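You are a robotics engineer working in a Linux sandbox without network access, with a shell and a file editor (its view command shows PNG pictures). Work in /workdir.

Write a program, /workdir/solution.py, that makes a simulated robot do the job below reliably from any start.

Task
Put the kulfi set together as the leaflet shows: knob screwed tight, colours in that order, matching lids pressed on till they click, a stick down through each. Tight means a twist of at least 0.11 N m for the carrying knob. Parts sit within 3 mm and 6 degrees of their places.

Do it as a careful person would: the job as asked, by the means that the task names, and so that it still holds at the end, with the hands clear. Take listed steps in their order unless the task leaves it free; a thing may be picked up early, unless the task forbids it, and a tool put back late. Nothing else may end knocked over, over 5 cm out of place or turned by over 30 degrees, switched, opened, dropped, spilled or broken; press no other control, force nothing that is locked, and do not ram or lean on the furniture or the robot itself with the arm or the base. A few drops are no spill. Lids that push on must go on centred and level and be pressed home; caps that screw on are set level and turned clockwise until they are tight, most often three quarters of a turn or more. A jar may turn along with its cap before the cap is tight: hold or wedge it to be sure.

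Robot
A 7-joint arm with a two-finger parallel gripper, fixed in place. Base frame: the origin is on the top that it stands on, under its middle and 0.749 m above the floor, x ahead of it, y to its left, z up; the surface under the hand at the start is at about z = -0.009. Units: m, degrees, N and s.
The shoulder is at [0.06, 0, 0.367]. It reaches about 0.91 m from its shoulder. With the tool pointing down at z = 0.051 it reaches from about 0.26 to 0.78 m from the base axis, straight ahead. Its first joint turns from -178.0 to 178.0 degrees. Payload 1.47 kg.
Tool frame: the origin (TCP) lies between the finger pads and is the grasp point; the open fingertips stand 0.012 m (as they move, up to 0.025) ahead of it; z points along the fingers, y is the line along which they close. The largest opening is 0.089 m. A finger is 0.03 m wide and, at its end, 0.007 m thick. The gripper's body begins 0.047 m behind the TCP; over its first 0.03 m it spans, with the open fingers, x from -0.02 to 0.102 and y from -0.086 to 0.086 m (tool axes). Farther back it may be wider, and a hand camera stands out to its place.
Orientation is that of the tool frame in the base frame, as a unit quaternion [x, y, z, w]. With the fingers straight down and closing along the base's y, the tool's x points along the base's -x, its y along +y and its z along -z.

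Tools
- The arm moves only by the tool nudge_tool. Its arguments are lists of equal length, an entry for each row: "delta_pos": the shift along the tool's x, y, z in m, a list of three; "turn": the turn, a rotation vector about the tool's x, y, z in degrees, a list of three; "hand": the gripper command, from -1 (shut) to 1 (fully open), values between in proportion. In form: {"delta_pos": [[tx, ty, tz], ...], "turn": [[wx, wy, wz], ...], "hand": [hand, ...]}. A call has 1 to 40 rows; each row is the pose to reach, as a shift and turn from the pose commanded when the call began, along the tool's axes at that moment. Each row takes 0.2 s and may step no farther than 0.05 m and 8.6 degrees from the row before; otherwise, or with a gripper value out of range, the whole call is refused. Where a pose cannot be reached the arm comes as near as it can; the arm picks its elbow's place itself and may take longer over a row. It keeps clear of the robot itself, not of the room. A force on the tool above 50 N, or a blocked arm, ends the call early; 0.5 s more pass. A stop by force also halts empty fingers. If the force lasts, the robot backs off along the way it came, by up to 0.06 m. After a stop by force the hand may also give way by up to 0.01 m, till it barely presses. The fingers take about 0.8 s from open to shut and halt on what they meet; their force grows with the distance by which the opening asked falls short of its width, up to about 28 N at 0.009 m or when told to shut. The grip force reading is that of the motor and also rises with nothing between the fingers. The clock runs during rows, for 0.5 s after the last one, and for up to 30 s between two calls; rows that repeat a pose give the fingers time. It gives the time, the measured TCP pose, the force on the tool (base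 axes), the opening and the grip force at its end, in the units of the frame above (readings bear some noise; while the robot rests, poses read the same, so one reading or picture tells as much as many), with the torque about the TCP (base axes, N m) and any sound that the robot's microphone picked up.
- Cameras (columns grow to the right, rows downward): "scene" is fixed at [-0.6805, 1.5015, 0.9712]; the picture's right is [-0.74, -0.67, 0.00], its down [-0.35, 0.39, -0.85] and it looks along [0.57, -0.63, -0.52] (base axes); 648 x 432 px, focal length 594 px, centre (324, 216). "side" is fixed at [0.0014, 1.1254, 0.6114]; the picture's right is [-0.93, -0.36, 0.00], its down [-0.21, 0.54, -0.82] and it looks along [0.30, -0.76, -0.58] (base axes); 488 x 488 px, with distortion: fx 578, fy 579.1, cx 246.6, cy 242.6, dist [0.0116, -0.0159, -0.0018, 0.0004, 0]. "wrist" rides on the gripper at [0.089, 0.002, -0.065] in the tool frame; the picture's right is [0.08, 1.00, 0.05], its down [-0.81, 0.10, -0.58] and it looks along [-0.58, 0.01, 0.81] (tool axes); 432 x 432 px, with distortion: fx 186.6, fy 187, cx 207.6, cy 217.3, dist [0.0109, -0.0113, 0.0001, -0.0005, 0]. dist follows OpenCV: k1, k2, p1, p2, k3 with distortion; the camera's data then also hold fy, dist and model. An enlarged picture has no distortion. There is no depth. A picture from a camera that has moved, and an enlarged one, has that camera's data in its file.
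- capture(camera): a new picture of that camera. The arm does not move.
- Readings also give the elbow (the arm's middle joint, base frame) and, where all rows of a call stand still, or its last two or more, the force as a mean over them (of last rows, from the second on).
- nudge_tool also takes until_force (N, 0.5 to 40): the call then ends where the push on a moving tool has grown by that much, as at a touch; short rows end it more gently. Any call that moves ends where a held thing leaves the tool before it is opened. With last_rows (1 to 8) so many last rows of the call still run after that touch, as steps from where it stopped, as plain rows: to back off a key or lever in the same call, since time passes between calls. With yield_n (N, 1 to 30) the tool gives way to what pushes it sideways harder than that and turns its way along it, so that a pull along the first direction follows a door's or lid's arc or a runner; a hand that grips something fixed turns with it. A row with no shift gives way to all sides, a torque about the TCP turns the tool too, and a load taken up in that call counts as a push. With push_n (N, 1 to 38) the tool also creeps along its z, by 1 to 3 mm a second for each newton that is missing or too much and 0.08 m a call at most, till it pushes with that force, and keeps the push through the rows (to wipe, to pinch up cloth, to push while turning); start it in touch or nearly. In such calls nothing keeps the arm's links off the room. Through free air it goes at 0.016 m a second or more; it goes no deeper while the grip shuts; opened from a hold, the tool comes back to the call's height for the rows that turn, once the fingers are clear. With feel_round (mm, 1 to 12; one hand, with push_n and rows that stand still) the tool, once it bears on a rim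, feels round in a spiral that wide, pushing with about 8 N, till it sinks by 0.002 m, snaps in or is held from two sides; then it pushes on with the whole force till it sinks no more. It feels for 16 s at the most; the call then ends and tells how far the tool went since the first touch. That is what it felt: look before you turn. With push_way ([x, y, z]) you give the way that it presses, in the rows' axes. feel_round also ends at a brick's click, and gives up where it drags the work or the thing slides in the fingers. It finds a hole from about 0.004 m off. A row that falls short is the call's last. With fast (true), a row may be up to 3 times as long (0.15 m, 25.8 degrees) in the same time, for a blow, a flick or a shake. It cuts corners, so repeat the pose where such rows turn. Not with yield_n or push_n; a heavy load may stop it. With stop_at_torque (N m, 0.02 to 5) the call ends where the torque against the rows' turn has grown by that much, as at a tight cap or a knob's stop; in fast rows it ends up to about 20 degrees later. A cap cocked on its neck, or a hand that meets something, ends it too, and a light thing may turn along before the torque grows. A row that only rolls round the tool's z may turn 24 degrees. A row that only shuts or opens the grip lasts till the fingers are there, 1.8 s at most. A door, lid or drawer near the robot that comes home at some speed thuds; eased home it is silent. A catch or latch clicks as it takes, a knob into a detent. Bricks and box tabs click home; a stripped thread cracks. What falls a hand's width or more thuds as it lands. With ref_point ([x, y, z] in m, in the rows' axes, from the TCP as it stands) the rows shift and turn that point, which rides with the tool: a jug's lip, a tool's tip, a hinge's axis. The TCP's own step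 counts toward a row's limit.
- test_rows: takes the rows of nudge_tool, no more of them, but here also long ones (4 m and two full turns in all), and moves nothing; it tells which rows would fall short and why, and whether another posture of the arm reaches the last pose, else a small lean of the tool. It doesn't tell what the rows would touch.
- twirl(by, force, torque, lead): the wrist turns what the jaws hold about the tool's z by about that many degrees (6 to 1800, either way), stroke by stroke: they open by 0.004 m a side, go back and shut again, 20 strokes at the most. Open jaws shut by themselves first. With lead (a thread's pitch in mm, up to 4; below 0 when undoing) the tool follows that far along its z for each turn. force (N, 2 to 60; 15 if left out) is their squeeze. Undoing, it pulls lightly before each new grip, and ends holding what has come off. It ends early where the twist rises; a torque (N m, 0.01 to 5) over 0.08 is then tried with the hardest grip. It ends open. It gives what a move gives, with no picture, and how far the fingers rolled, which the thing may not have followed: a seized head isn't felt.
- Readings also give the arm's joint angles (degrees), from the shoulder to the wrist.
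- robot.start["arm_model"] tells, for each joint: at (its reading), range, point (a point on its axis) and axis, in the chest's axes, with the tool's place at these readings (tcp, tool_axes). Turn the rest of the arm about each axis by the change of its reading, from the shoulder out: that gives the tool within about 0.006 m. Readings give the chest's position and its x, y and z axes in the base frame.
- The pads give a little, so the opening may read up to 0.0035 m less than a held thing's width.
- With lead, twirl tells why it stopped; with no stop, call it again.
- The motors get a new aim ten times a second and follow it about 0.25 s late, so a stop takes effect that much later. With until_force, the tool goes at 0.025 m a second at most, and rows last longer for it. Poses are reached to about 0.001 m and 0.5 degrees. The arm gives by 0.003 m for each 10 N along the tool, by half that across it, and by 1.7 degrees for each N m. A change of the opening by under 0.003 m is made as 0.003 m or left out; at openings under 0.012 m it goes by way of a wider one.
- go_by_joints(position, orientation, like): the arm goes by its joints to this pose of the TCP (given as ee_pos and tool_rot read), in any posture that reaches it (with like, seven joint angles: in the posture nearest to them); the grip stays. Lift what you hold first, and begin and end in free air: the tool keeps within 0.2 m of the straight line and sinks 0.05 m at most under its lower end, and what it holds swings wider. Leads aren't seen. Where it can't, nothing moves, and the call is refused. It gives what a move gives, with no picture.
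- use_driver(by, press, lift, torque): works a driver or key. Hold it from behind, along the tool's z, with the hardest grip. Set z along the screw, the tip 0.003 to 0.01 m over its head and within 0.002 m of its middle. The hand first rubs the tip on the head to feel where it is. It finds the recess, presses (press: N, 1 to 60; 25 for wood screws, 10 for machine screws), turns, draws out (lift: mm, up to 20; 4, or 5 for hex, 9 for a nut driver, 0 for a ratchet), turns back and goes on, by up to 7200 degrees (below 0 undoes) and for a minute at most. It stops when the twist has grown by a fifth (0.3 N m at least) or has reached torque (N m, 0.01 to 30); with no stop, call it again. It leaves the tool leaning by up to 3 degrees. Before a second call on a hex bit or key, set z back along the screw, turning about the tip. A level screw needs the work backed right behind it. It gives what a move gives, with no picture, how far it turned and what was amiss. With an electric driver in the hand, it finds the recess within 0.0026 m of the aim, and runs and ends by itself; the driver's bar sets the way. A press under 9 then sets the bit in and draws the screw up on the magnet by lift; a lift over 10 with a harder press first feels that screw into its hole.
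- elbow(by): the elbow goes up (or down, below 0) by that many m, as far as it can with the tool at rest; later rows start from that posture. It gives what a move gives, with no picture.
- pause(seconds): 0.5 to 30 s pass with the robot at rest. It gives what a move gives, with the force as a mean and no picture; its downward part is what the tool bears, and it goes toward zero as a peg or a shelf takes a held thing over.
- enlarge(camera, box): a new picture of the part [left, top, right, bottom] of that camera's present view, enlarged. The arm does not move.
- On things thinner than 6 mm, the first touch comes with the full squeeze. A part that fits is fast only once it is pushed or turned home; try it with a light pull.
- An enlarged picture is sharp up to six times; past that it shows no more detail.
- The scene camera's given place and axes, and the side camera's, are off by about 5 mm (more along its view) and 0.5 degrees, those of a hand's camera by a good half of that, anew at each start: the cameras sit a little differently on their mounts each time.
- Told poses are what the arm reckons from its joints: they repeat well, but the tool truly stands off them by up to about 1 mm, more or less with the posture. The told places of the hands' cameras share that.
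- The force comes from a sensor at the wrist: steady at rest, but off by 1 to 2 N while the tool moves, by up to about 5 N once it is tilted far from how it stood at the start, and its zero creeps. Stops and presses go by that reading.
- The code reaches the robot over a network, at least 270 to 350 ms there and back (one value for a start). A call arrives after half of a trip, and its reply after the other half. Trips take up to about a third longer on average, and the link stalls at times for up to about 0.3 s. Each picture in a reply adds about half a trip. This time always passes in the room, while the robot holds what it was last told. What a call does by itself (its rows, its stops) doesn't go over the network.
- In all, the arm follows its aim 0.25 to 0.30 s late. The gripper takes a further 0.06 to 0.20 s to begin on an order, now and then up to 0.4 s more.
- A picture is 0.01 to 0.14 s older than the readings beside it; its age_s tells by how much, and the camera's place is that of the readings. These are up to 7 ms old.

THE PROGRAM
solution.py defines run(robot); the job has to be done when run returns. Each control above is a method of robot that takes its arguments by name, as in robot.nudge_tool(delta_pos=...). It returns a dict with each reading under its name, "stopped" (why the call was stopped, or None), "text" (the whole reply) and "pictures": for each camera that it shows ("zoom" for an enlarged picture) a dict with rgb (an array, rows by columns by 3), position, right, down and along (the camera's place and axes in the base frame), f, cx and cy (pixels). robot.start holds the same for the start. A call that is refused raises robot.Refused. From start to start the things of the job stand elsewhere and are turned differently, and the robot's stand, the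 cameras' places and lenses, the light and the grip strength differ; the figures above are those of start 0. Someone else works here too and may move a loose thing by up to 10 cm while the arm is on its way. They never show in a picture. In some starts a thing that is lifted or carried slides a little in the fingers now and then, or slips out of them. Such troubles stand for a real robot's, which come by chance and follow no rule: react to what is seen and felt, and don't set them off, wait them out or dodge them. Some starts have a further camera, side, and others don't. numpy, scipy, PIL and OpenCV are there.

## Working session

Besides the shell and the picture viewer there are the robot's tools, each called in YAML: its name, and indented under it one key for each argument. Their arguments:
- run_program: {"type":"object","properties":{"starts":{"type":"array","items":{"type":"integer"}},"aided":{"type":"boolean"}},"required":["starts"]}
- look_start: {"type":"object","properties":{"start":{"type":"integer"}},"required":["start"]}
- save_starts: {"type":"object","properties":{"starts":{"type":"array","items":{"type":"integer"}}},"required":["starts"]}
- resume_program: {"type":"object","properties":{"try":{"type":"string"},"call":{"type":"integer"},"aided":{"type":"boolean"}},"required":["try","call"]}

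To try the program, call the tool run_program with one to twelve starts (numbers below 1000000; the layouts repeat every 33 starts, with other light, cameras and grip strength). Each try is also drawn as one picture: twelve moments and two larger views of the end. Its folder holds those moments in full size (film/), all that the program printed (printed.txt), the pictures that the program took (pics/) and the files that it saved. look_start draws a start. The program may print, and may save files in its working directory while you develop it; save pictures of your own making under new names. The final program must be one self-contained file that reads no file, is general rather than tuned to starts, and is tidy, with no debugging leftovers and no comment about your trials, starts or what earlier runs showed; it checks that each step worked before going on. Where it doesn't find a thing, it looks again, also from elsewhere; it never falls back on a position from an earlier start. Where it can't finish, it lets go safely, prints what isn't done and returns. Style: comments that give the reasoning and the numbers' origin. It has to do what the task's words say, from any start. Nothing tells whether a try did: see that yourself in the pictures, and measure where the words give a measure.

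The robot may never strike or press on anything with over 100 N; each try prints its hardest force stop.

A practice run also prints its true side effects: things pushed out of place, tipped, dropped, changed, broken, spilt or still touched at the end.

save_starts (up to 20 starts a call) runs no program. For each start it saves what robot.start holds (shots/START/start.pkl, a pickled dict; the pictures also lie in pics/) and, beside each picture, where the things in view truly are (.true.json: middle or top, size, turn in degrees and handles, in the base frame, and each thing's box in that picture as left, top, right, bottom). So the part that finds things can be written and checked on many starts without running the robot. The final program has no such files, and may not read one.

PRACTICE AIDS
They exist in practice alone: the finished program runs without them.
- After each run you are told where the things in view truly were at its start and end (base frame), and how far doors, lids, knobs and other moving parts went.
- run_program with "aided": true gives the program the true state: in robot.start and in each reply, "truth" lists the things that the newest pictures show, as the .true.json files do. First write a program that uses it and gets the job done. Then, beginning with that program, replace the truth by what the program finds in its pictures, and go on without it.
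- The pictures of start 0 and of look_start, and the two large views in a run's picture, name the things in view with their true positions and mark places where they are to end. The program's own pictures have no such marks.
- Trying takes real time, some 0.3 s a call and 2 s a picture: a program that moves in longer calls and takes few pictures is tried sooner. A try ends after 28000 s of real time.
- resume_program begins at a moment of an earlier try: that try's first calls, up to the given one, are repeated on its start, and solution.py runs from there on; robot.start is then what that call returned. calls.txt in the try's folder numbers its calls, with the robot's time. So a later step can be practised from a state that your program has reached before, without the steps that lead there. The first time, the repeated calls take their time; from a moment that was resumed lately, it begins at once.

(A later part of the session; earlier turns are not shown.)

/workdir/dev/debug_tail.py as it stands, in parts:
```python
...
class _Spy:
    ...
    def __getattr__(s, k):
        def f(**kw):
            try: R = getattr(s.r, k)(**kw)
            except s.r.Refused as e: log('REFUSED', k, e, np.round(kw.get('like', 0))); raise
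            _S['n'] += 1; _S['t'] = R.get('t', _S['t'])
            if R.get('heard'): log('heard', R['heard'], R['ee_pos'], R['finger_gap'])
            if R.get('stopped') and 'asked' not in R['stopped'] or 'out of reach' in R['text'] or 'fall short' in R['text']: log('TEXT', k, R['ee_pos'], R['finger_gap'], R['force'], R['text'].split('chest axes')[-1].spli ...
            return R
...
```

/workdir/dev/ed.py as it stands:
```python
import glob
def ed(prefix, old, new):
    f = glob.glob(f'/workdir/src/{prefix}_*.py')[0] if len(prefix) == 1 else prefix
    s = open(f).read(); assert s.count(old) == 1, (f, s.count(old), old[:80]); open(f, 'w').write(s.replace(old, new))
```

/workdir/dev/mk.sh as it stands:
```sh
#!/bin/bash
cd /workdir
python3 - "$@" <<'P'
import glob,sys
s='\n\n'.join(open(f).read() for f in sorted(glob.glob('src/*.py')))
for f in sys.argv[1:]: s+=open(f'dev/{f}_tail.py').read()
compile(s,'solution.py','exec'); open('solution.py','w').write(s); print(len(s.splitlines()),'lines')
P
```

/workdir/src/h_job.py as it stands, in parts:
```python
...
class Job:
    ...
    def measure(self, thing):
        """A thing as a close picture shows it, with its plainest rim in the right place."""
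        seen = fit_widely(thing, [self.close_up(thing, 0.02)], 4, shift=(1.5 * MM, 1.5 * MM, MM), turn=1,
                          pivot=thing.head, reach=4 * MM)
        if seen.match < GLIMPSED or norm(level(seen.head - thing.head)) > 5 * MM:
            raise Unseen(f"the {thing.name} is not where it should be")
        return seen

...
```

```bash
cd /workdir/dev; sed -i "s/log('TEXT', k, R\['ee_pos'\], R\['finger_gap'\], R\['force'\]/log('TEXT', k, R.get('ee_pos'), R.get('finger_gap'), R.get('force')/" debug_tail.py; grep -v REFUSED ../runs/034_start39/log.txt | grep -E "measure|approach>|recheck|close|put_back|TEXT|SETBACK" | awk -F'[][ ]' '$2>190' | cut -c1-200 | sed -n 1,60p
```

```text
[226 437s] approach> grip [ 273.3 -206.9   38.3] yaw -26 lean -5 q [-53. -24.   7. 152.   6.  56.  20.]
[230 445s]   #26 recheck yellow lid [ 272.6 -205.8   -1.7] tilt 0.0 m 0.83 d(tool) [0.7 0.2 0.5] turn [0. 0. 0.]
[230 445s] recheck yellow lid [ 272.6 -205.8   -1.7] tilt 0.0 m 0.83
[232 447s]   #27 measure_straddle yellow lid [ 272.6 -206.1   -1.8] tilt 0.1 m 0.82 d(tool) [0.2 0.1 0.1] turn [ 0.   0.1 -0. ]
[234 452s] close opening 15.2 of 14.5 held [ 2.1  0.2 39.6] F [-0.4 -0.2 -0.3] q [-49.  19.   4. 158.   6.   8.  19.]
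[234 452s] approach> grip [244.1 233.1 135.3] yaw -12 lean -5 q [ 50. -24.   1. 153.   2.  56.  10.]
[240 462s]   #28 measure_set_down yellow mould [241.2 232.3   2.9] tilt 0.4 m 0.94 d(tool) [-0.5 -0.6  0.1] turn [ 0.4 -0.2 -0. ]
[255 487s]   #31 measure_inspect yellow lid [241.8 231.9  95.5] tilt 0.1 m 0.80 d(tool) [-0.1  0.1  0.4] turn [ 0.1  0.1 -0. ]
[256 489s] SETBACK Setback the hand finds no way to the yellow lid
[257 514s] approach> grip [226.6 -53.1  31.3] yaw 173 lean -60 q [-18. -17.  17. 149.  -6.  80. -40.]
[261 520s] recheck yellow lid~ [223.1 -47.1  -0.1] tilt 30.7 m 0.60
[263 522s]   #32 measure_straddle yellow lid~ [225.3 -44.9   1.5] tilt 29.7 m 0.31 d(tool) [ 2.  -0.9 -3.2] turn [-0.2 -0.9  0.4]
[263 522s] SETBACK Unseen the yellow lid is not where it should be
[327 649s] SETBACK Setback the hand finds no way to the yellow lid
[328 676s] approach> grip [226.7 -53.1  31.9] yaw 173 lean -60 q [-17. -18.  15. 149.  -6.  80. -40.]
[332 682s] recheck yellow lid~ [223.6 -45.9   0.6] tilt 30.9 m 0.62
[334 684s]   #38 measure_straddle yellow lid~ [219.4 -51.2   2.5] tilt 26.9 m 0.35 d(tool) [-5.9  1.1  0. ] turn [-0.  -4.4  0.1]
[334 684s] SETBACK Unseen the yellow lid is not where it should be
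[398 809s] SETBACK Setback the hand finds no way to the yellow lid
[399 835s] approach> grip [226.8 -53.1  31.8] yaw 173 lean -60 q [-17. -18.  15. 149.  -6.  80. -40.]
[403 842s] recheck yellow lid~ [223.5 -45.8   0.5] tilt 30.9 m 0.61
[405 844s]   #44 measure_straddle yellow lid~ [220.  -50.9   2.2] tilt 27.0 m 0.31 d(tool) [-5.3  1.2  0. ] turn [-0.4 -4.   0.6]
[405 844s] SETBACK Unseen the yellow lid is not where it should be
[489 1001s] SETBACK Setback the hand finds no way to the yellow lid
[490 1026s] approach> grip [226.7 -53.   31.7] yaw 173 lean -60 q [-16. -18.  15. 149.  -6.  80. -40.]
[494 1034s] recheck yellow lid~ [223.9 -46.    0.4] tilt 30.9 m 0.66
[496 1036s]   #50 measure_straddle yellow lid~ [223.3 -51.3   3.2] tilt 26.8 m 0.34 d(tool) [-4.1  3.  -2.6] turn [-0.1 -4.4  0.2]
[498 1048s] close opening 50.4 of 51.8 held [20.5  0.  25.8] F [-0.2  0.2 -0.3] q [-16.  22.   7. 158. -30.  36. -20.]
[498 1048s] approach> grip [ 272.6 -219.3   30.8] yaw -134 lean -60 q [-119.   37.   61.  118.    3.   93. -140.]
[508 1073s] put_back [ 272.8 -224.2   24. ]
[508 1073s] SETBACK Unseen the yellow lid could only be laid down anew
[571 1181s] approach> grip [ 275.6 -221.9   39.8] yaw 26 lean -5 q [-37. -21.  -7. 150.  -6.  55. -20.]
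[575 1188s]   #54 recheck yellow lid [ 274.7 -221.3    3.7] tilt 0.0 m 0.46 d(tool) [ 0.5 -0.3 -3.4] turn [0. 0. 0.]
[575 1188s]   #55 recheck yellow lid [ 274.4 -222.9    3.7] tilt 11.9 m 0.81 d(tool) [ 0.3 -0.9 -3.1] turn [-11.6   2.6   1. ]
[575 1188s] recheck yellow lid [ 274.4 -222.9    3.7] tilt 11.9 m 0.81
[577 1191s]   #56 measure_straddle yellow lid [ 274.6 -222.5    3.8] tilt 11.9 m 0.83 d(tool) [-0.  -0.4 -0.2] turn [ 0.1  0.5 -0. ]
[579 1196s] close opening 14.1 of 14.5 held [ 2.1 -0.7 39.5] F [-0.2  0.1  0.1] q [-20.  20. -26. 157. -52.   4.  28.]
[587 1215s] SETBACK Slipped dropped
[685 1400s] SETBACK Setback the hand finds no way to the yellow lid
[685 1400s] SETBACK Setback the hand finds no way to the yellow lid
[685 1400s] SETBACK Setback the hand finds no way to the yellow lid
[686 1432s] approach> grip [ 280.1 -154.4   34.8] yaw 105 lean 30 q [  -0.  -31.  -55.  152.    5.   64. -120.]
[690 1438s] recheck yellow lid~ [ 281.1 -150.1   -2.4] tilt 3.8 m 0.93
[692 1441s]   #66 measure_straddle yellow lid~ [ 281.  -149.8   -2.8] tilt 3.8 m 0.87 d(tool) [-0.1 -0.1  0.5] turn [ 0.3 -0.   0.2]
[694 1446s] close opening 51.7 of 51.8 held [-17.5  -0.3  33.6] F [ 0.1 -0.2  0.1] q [  74.  -36. -136.  153.    0.   24. -133.]
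[694 1446s] approach> grip [100.8 474.4  30.9] yaw -85 lean 30 q [ 101.    7.  -15.  125.    1.   47. -140.]
[704 1472s] put_back [ 94.4 468.1  30.4]
[704 1472s] SETBACK Unseen the yellow lid could only be laid down anew
[707 1479s] approach> grip [ 206.6 -101.8   38.9] yaw 5 lean -20 q [ -7. -35. -25. 157. -13.  77.  10.]
[712 1488s]   #69 recheck green lid [ 206.2 -102.1   -1.8] tilt 0.0 m 0.84 d(tool) [-0.2  0.5 -1.2] turn [0. 0. 0.]
[712 1488s] recheck green lid [ 206.2 -102.1   -1.8] tilt 0.0 m 0.84
[714 1490s]   #70 measure_straddle green lid [ 206.3 -102.1   -1.6] tilt 0.2 m 0.78 d(tool) [-0.  -0.1 -0.2] turn [-0.1 -0.1  0. ]
[716 1495s] close opening 15.2 of 14.5 held [14.2  0.5 39.1] F [ 0.1  0.  -0.1] q [ -5.  14. -22. 167.  18.  21. -16.]
[725 1514s] SETBACK Slipped dropped
[804 1670s] approach> grip [ 379.1 -126.7   38.3] yaw -28 lean -10 q [ 18. -13. -42. 139.  -4.  60.  30.]
[808 1678s]   #80 recheck green lid [ 376.9 -124.1   -2.2] tilt 0.0 m 0.88 d(tool) [-0.1  0.   0.1] turn [0. 0. 0.]
[808 1678s] recheck green lid [ 376.9 -124.1   -2.2] tilt 0.0 m 0.88
[810 1680s]   #81 measure_straddle green lid [ 377. -124.   -2.] tilt 0.1 m 0.84 d(tool) [-0.  -0.1 -0.3] turn [-0.1  0.   0. ]
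[812 1685s] close opening 15.2 of 14.5 held [ 3.9 -0.5 40.4] F [-0.   0.4 -0.2] q [  7.  27. -25. 143.  40.  26.  -4.]
[812 1685s] approach> grip [205.1 182.  135.9] yaw -1 lean -10 q [ 49. -35.   2. 160.   1.  66.   0.]
```

```bash
cd /workdir/dev; python3 - <<'P'
from ed import ed
ed('h','''        self.measure(part)
        # Beside''','''        if not part.lying:      # a lying part may show edge on from here
            self.measure(part)
        # Beside''')
P
cd ..; cat src/c_*.py src/e_*.py
```

```text
# --------------------------------------------------------------------------------------- camera

def edge_field(rgb):
    """The edges' direction at each pixel as (cos, sin) of twice its normal's angle.

    Its length is near 1 on any clear edge, faint or strong, and near 0 on grain and plain faces, so
    that neither the light nor the colours count.
    """
    smooth = cv2.GaussianBlur(rgb.astype(np.float32), (0, 0), 0.8)
    gx, gy = (cv2.Scharr(smooth, -1, *order, scale=1 / 32) for order in ((1, 0), (0, 1)))
    xx, yy, xy = dot(gx, gx), dot(gy, gy), dot(gx, gy)
    return np.dstack([xx - yy, 2 * xy]) / (xx + yy + 6.0 ** 2)[..., None]


def sample(image, pixels):
    """The image's values at pixels (..., 2), 0 outside."""
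    flat = np.asarray(pixels, np.float32).reshape(-1, 2)
    padded = np.resize(flat, (len(flat) // 1024 + 1, 1024, 2))      # remap takes no very long rows
    values = cv2.remap(image, padded, None, cv2.INTER_LINEAR).reshape(-1, *image.shape[2:])
    return values[:len(flat)].reshape(pixels.shape[:-1] + image.shape[2:])


class View:
    """An enlarged picture from the hand camera, and where it was taken from."""

    def __init__(self, picture, mount_error):
        self.rgb = picture["rgb"]
        self.focal = picture["f"]
        self.centre = np.array([picture["cx"], picture["cy"]]) - 0.5    # to the pixels' middles
        self.told_eye = np.array(picture["position"])
        self.told_axes = np.array([picture["right"], picture["down"], picture["along"]]).T
        self.smooth = cv2.GaussianBlur(self.rgb.astype(np.float32), (0, 0), 0.7)
        self.edges = edge_field(self.rgb)
        self.correct(mount_error)

    def correct(self, mount_error):
        """Allow for the camera's shift (m) and turn on its bracket, both in its own axes."""
        self.mount_error = mount_error
        self.eye = self.told_eye + self.told_axes @ mount_error[:3]
        self.axes = self.told_axes @ Rotation.from_rotvec(mount_error[3:], degrees=True).as_matrix()

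    def project(self, points):
        local = (points - self.eye) @ self.axes
        return self.centre + self.focal * local[..., :2] / np.maximum(local[..., 2:], 1e-3)

    def inside(self, pixels):
        return np.all((pixels > 3) & (pixels < np.array(self.rgb.shape[1::-1]) - 4), axis=-1)

    def trace(self, points, tangents):
        """Pixels of points on curves, and the curves' normals in the picture."""
        pixels = self.project(points)
        return pixels, unit(self.project(points + 1e-4 * tangents) - pixels)[..., ::-1] * [1, -1]

    def pixels_per_m(self, point):
        return self.focal / max((point - self.eye) @ self.axes[:, 2], 0.02)


class Camera:
    """The camera on the hand."""

    # The open fingers come into view 44 degrees from the tool's z, and the narrowest lens ends 7
    # degrees the other way; this is the middle of what lies between.
    GAZE = about("y", -18) @ UP

    def __init__(self, robot, arm):
        self.robot, self.arm = robot, arm
        picture = robot.capture(camera="wrist")["pictures"]["wrist"]
        self.lens = View(picture, np.zeros(6))
        self.place = (self.lens.eye - arm.pos) @ arm.rot
        self.axes = arm.rot.T @ self.lens.axes
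        self.mount_error = np.zeros(6)

    def zoom(self, target, radius):
        """An enlarged picture of the ball round `target`."""
        arm, size = self.arm, np.array(self.lens.rgb.shape[1::-1])
        local = ((target - arm.pos) @ arm.rot - self.place) @ self.axes
        rim = local + radius * toward(np.arange(0, 360, 30)) @ swing(UP, local).T
        pixels = self.lens.centre + self.lens.focal * rim[:, :2] / np.maximum(rim[:, 2:], 1e-3)
        low, high = np.clip(pixels.min(axis=0), 0, size), np.clip(pixels.max(axis=0), 0, size)
        half = np.clip((high - low).max() / 2, size.min() / 12, size.min() / 2 - 1)     # sixfold at most
        middle = np.clip((low + high) / 2, half + 0.5, size - half - 0.5)
        reply = self.robot.enlarge(camera="wrist", box=[*(middle - half).tolist(), *(middle + half).tolist()])
        return View(reply["pictures"]["zoom"], self.mount_error)

    def standpoint(self, target, rot, distance):
        """Where the TCP has to be for the camera to gaze at `target` from this distance."""
        return target - rot @ (self.place + distance * self.GAZE)


# ------------------------------------------------------------------------- fitting to pictures

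def agreement(view, pixels, normals):
    """Near 1 where the picture has an edge with this normal, near 0 where it has none."""
    return dot(sample(view.edges, pixels), toward(2 * heading(normals))[..., :2])


def match(thing, views):
    """The share of the thing's outline that the pictures bear out."""
    def trace(shape, view):
        points, tangents = replace(thing, shape=shape).outline(view)
        return view.trace(thing.point(points), tangents @ thing.rot.T)

    total, seen = 0, 0
    for view in views:
        pixels, normals = trace(thing.shape, view)
        total += agreement(view, pixels, normals).sum()
        if thing.lying:
            total -= sum(agreement(view, *trace(blank, view)).clip(0).sum() for blank in thing.shape.blanks)
        seen += view.inside(pixels).sum()
    return total / max(seen, len(pixels))


def best_pose(thing, views, feet, rots, thinning=1):
    """The thing in that one of many poses which the pictures bear out best."""
    feet, rots = np.broadcast_arrays(feet[..., None, :], inverse(rots))
    total = 0
    for view in views:
        points, tangents = (part[::thinning] for part in thing.outline(view))
        places = feet[..., :1, :] + thing.scale * MM * points @ rots
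        total += agreement(view, *view.trace(places, tangents @ rots)).sum(axis=-1)
    best = np.unravel_index(total.argmax(), total.shape)
    return replace(thing, foot=feet[best][0], rot=rots[best].T)


def nearest_edges(view, pixels, normals, reach):
    """How far along each normal the likeliest edge within `reach` pixels lies, and if there is one."""
    pixels, normals = pixels[:, None], normals[:, None]
    steps = np.arange(-reach - 1.5, reach + 1.6, 0.5)
    profile = sample(view.smooth, pixels + steps[:, None] * normals)
    slope = norm(profile[:, 3:] - profile[:, :-3])
    before, here, after = slope[:, :-2], slope[:, 1:-1], slope[:, 2:]
    vertex = (before - after) / np.minimum(before - 2 * here + after, -1e-6)
    steps = steps[1:-4] + 0.75 + 0.25 * np.clip(vertex, -1, 1)
    along = agreement(view, pixels + steps[..., None] * normals, normals)
    appeal = ((here > before) & (here >= after) & (along > 0.15)) * along * here ** 0.5 * np.exp(-(steps / reach) ** 2)
    return steps[np.arange(len(steps)), appeal.argmax(axis=1)], (appeal * view.inside(pixels)).any(axis=1)


def fit(guess, views, shift, turn=0, scale=0, mount=0, axes=np.eye(3), pivot=None, reach=10 * MM, start=0):
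    """The thing's pose that lays its outline on the pictures' edges.

    `shift`, `turn` (both along `axes`) and `scale` tell how far off the guess may be, and `mount`
    the same for the camera's mount, which is then corrected in the views; 0 holds a value fixed.
    Edges are sought within `reach` of the outline at first, then ever more narrowly.
    """
    spread = np.concatenate([np.broadcast_to(s, n) for s, n in ((shift, 3), (turn, 3), (scale, 1), (mount, 6))])
    pivot = guess.foot if pivot is None else pivot
    free = np.eye(13)[spread > 0]

    def posed(change):
        x = change * spread
        if np.any(mount):
            for view in views:
                view.correct(x[7:])
        thing = guess.moved(axes @ x[:3], Rotation.from_rotvec(axes @ x[3:6], degrees=True).as_matrix(), pivot)
        return replace(thing, scale=guess.scale * (1 + x[6]))

    change = np.zeros(13) + start
    for narrowing in 0.8 ** np.arange(14):
        system, wanted = [np.eye(len(free))], [-free @ change]
        for view in views:
            thing = posed(change)
            points, tangents = thing.outline(view)
            pixels, normals = view.trace(thing.point(points), tangents @ thing.rot.T)
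            width = max(narrowing * reach * view.pixels_per_m(pivot), 2)
            offsets, found = nearest_edges(view, pixels, normals, width)
            # An edge's error is taken as half the search's width; those far off count ever less.
            weight = found / np.hypot(width / 2, 0.7 * offsets)
            moves = [dot(view.project(posed(change + 0.01 * way).point(points)) - pixels, normals) for way in free]
            system.append(100 * np.transpose(moves) * weight[:, None])
            wanted.append(offsets * weight)
        change = change + np.linalg.lstsq(np.concatenate(system), np.concatenate(wanted), rcond=None)[0] @ free
    thing = posed(change)
    return replace(thing, match=match(thing, views))


def plainest(things):
    return max(things, key=lambda thing: thing.match, default=None)


def fit_widely(guess, views, tries, **spreads):
    """The best of several fits from scattered starts: a single one may settle on wrong edges."""
    starts = np.random.default_rng(0).normal(size=(tries, 13)) * np.linspace(0, 2, tries)[:, None]
    return plainest(fit(guess, views, start=start, **spreads) for start in starts)


def fit_held(guess, view, rot):
    """A part as it sits in the fingers: it can slide and turn between the flat pads."""
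    fits = [fit_widely(guess, [view], 6, shift=(slide, 0.5 * MM, slide), turn=(0.5, turn, 0.5), axes=rot,
                       pivot=guess.waist, reach=4 * MM) for slide, turn in ((2 * MM, 3), (4 * MM, 6))]
    return plainest(fits)


def fit_held_stick(guess, view, rot):
    """A stick slides and turns in the plane in which the camera lies, so only its ends tell by how much."""
    def misses(way, contrast, count):
        """How many pixels each pose puts the end from the first `count` edges that lie this way."""
        steps = np.arange(0, 400, 0.25)
        profile = sample(view.smooth, start + steps[:, None] * way)
        slope = norm(profile[12:] - profile[:-12])      # over three pixels
        edges = steps[7:-7][slope[1:-1] > np.maximum(contrast, np.maximum(slope[:-2], slope[2:]))][:count]
        end = max(stick.rim_points(), key=lambda point: view.project(point) @ way)
        shows = (view.project(feet + turned @ (end - stick.foot)) - start) @ way
        return abs(shows[:, None] - edges).min(axis=1, initial=50)

    stick = fit(guess, [view], (0, 0.5 * MM, 0), (0.5, 0, 0), axes=rot, pivot=guess.waist, reach=2 * MM)
    slides, turns = np.reshape(np.meshgrid(np.arange(-3, 18, 0.5), np.arange(-15, 15, 0.1)), (2, -1))
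    turned = rot @ about("y", turns) @ rot.T
    feet = stick.waist + apply(turned, stick.point(-slides[:, None] * UP) - stick.waist)
    start = view.project(stick.point(100 * UP))
    down = unit(view.project(stick.foot) - start)
    # The foot shows to a pixel.  The top, in the fingers' shade, shows to about four or not at all, and
    # its lit chamfer may come first.  Mostly the stick has neither slid (mm) nor turned.
    doubt = np.log1p(misses(down, 28, 1) ** 2) + np.log1p(np.minimum(misses(-down, 45, 2) / 4, 5) ** 2)
    best = np.argmin(doubt + 0.6 * np.log1p((slides / 1.5) ** 2) + 0.6 * np.log1p((turns / 0.4) ** 2))
    stick = replace(stick, foot=feet[best], rot=turned[best] @ stick.rot)
    return replace(stick, match=match(stick, [view]))


# ----------------------------------------------------------------------- searching the pictures

PLAN_STEP = 1.5 * MM        # about a pixel of the sweep's pictures


class Plan:
    """The views' edges laid onto a level square round `middle`.  What lies at that height has its
    true shape there and the same place in all views; the rest is blurred."""

    def __init__(self, views, middle, half):
        ticks = np.arange(-half, half, PLAN_STEP)
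        self.points = middle + np.stack(np.meshgrid(ticks, ticks, [0]), axis=-1)[:, :, 0]
        total, weights = np.zeros((len(ticks), len(ticks), 2)), 0.02
        for view in views:
            if view.inside(view.project(self.points[::8, ::8])).any():
                pixels = view.project(self.points)
                blur = 0.4 * PLAN_STEP * view.focal / (view.eye[2] - middle[2])
                # Steep views count most: they are the sharpest, and the least is hidden from them.
                weight = view.inside(pixels)[..., None] * unit(view.eye - self.points)[..., 2:] ** 4
                total += weight * edge_field(sample(cv2.GaussianBlur(view.rgb, (0, 0), blur), pixels))
                weights += weight
        self.edges = (total / weights).astype(np.float32)

    def score(self, points, tangents):
        """How well the edges bear out this curve when it is centred on each of the plan's points."""
        cells = np.round(points[:, 1::-1] / PLAN_STEP).astype(int)
        half = abs(cells).max()
        kernel = np.zeros((2 * half + 1, 2 * half + 1, 2), np.float32)
        np.add.at(kernel, tuple((cells + half).T), -toward(2 * heading(tangents))[:, :2] / len(cells))
        return sum(cv2.filter2D(self.edges[..., k], -1, kernel[..., k], borderType=cv2.BORDER_CONSTANT) for k in (0, 1))

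    def find(self, curves, least=0.2):
        """Where any of the curves shows, the clearest first: the place and the curve's index."""
        best, which = np.float32(0), 0
        for k, curve in enumerate(curves):
            score = self.score(*curve)
            best, which = np.maximum(best, score), np.where(score > best, k, which)
        top = (best >= cv2.dilate(best, np.ones((21, 21)))) & (best > least)
        order = np.argsort(-best[top])
        return list(zip(self.points[top][order], which[top][order]))


def circle(radius):
    spokes = toward(np.arange(360))
    return radius * spokes, np.cross(UP, spokes)


def spot(shape, views, ground, half, scales):
    """Guesses at upright things of this shape that stand round the point `ground`, the best first."""
    centre, radius, _ = shape.rims[0]
    plan = Plan(views, ground + np.mean(scales) * MM * centre, half)
    found = plan.find([circle(scale * MM * radius) for scale in scales])
    return [Thing(shape, place - scales[k] * MM * centre, scales[k]) for place, k in found]


def spot_fallen(shape, views, ground, half, scale):
    """Guesses at fallen parts of this shape that lie round the point `ground`, the best first."""
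    tilt = HANDLING[shape].fallen
    part = Thing(shape, np.zeros(3), scale, about("y", tilt))
    part = part.moved(-part.middle)
    eye = part.local(0.5 * UP)
    points, tangents = shape.outline(eye)
    for blank in shape.blanks:      # laid crosswise, they count against an edge that runs on
        beyond = blank.outline(eye)[0]
        points, tangents = np.concatenate([points, beyond]), np.concatenate([tangents, 0 * beyond + (0, 1, 0)])
    points, tangents = part.point(points), tangents @ part.rot.T
    # From one heading to the next, its ends move by a plan step or two.
    count = int(np.sin(np.radians(tilt)) * np.pi * norm(points).max() / PLAN_STEP) | 1
    turns = about("z", np.linspace(0, 360, count, endpoint=False))
    plan = Plan(views, ground - part.bottom * UP, half)
    found = plan.find([(points @ turn.T, tangents @ turn.T) for turn in turns])
    return [part.moved(place, turns[k]) for place, k in found]


def clearest(views, point, count=3):
    """The views that show `point` best: well inside the picture, and from steeply above."""
    def merit(view):
        inside = view.inside(view.project(point + 0.03 * toward(np.arange(0, 360, 45)))).mean()
        return inside * unit(view.eye - point)[2]

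    return sorted(views, key=merit, reverse=True)[:count]


# --------------------------------------------------------------------------------------- colours

HUES = {"yellow": 44, "green": 93, "pink": -22}


def tint(thing, spots, radius, views):
    """The mean colour round these spots of a thing."""
    points = thing.point(np.reshape(spots, (-1, 1, 3)) + radius * toward(np.arange(0, 360, 30)))
    found = [sample(view.smooth, view.project(points))[view.inside(view.project(points))] for view in views]
    return np.concatenate(found + [np.ones((1, 3))]).mean(axis=0)


def colour_name(rgb):
    """Which of the set's colours this is, with white paper as (1, 1, 1); "" for none of them."""
    chroma = rgb @ toward(np.array([0, 120, 240])) / rgb.max()
    if norm(chroma) < 0.25 and rgb.max() < 0.7:
        return "black"
    name = min(HUES, key=lambda name: abs(wrap(HUES[name] - heading(chroma))))
    return name if norm(chroma) > 0.15 and abs(wrap(HUES[name] - heading(chroma))) < 35 else ""
```

```bash
cd /workdir/dev; ./mk.sh debug; cp -r ../src ../backup/src_035
```

```text
1818 lines
```

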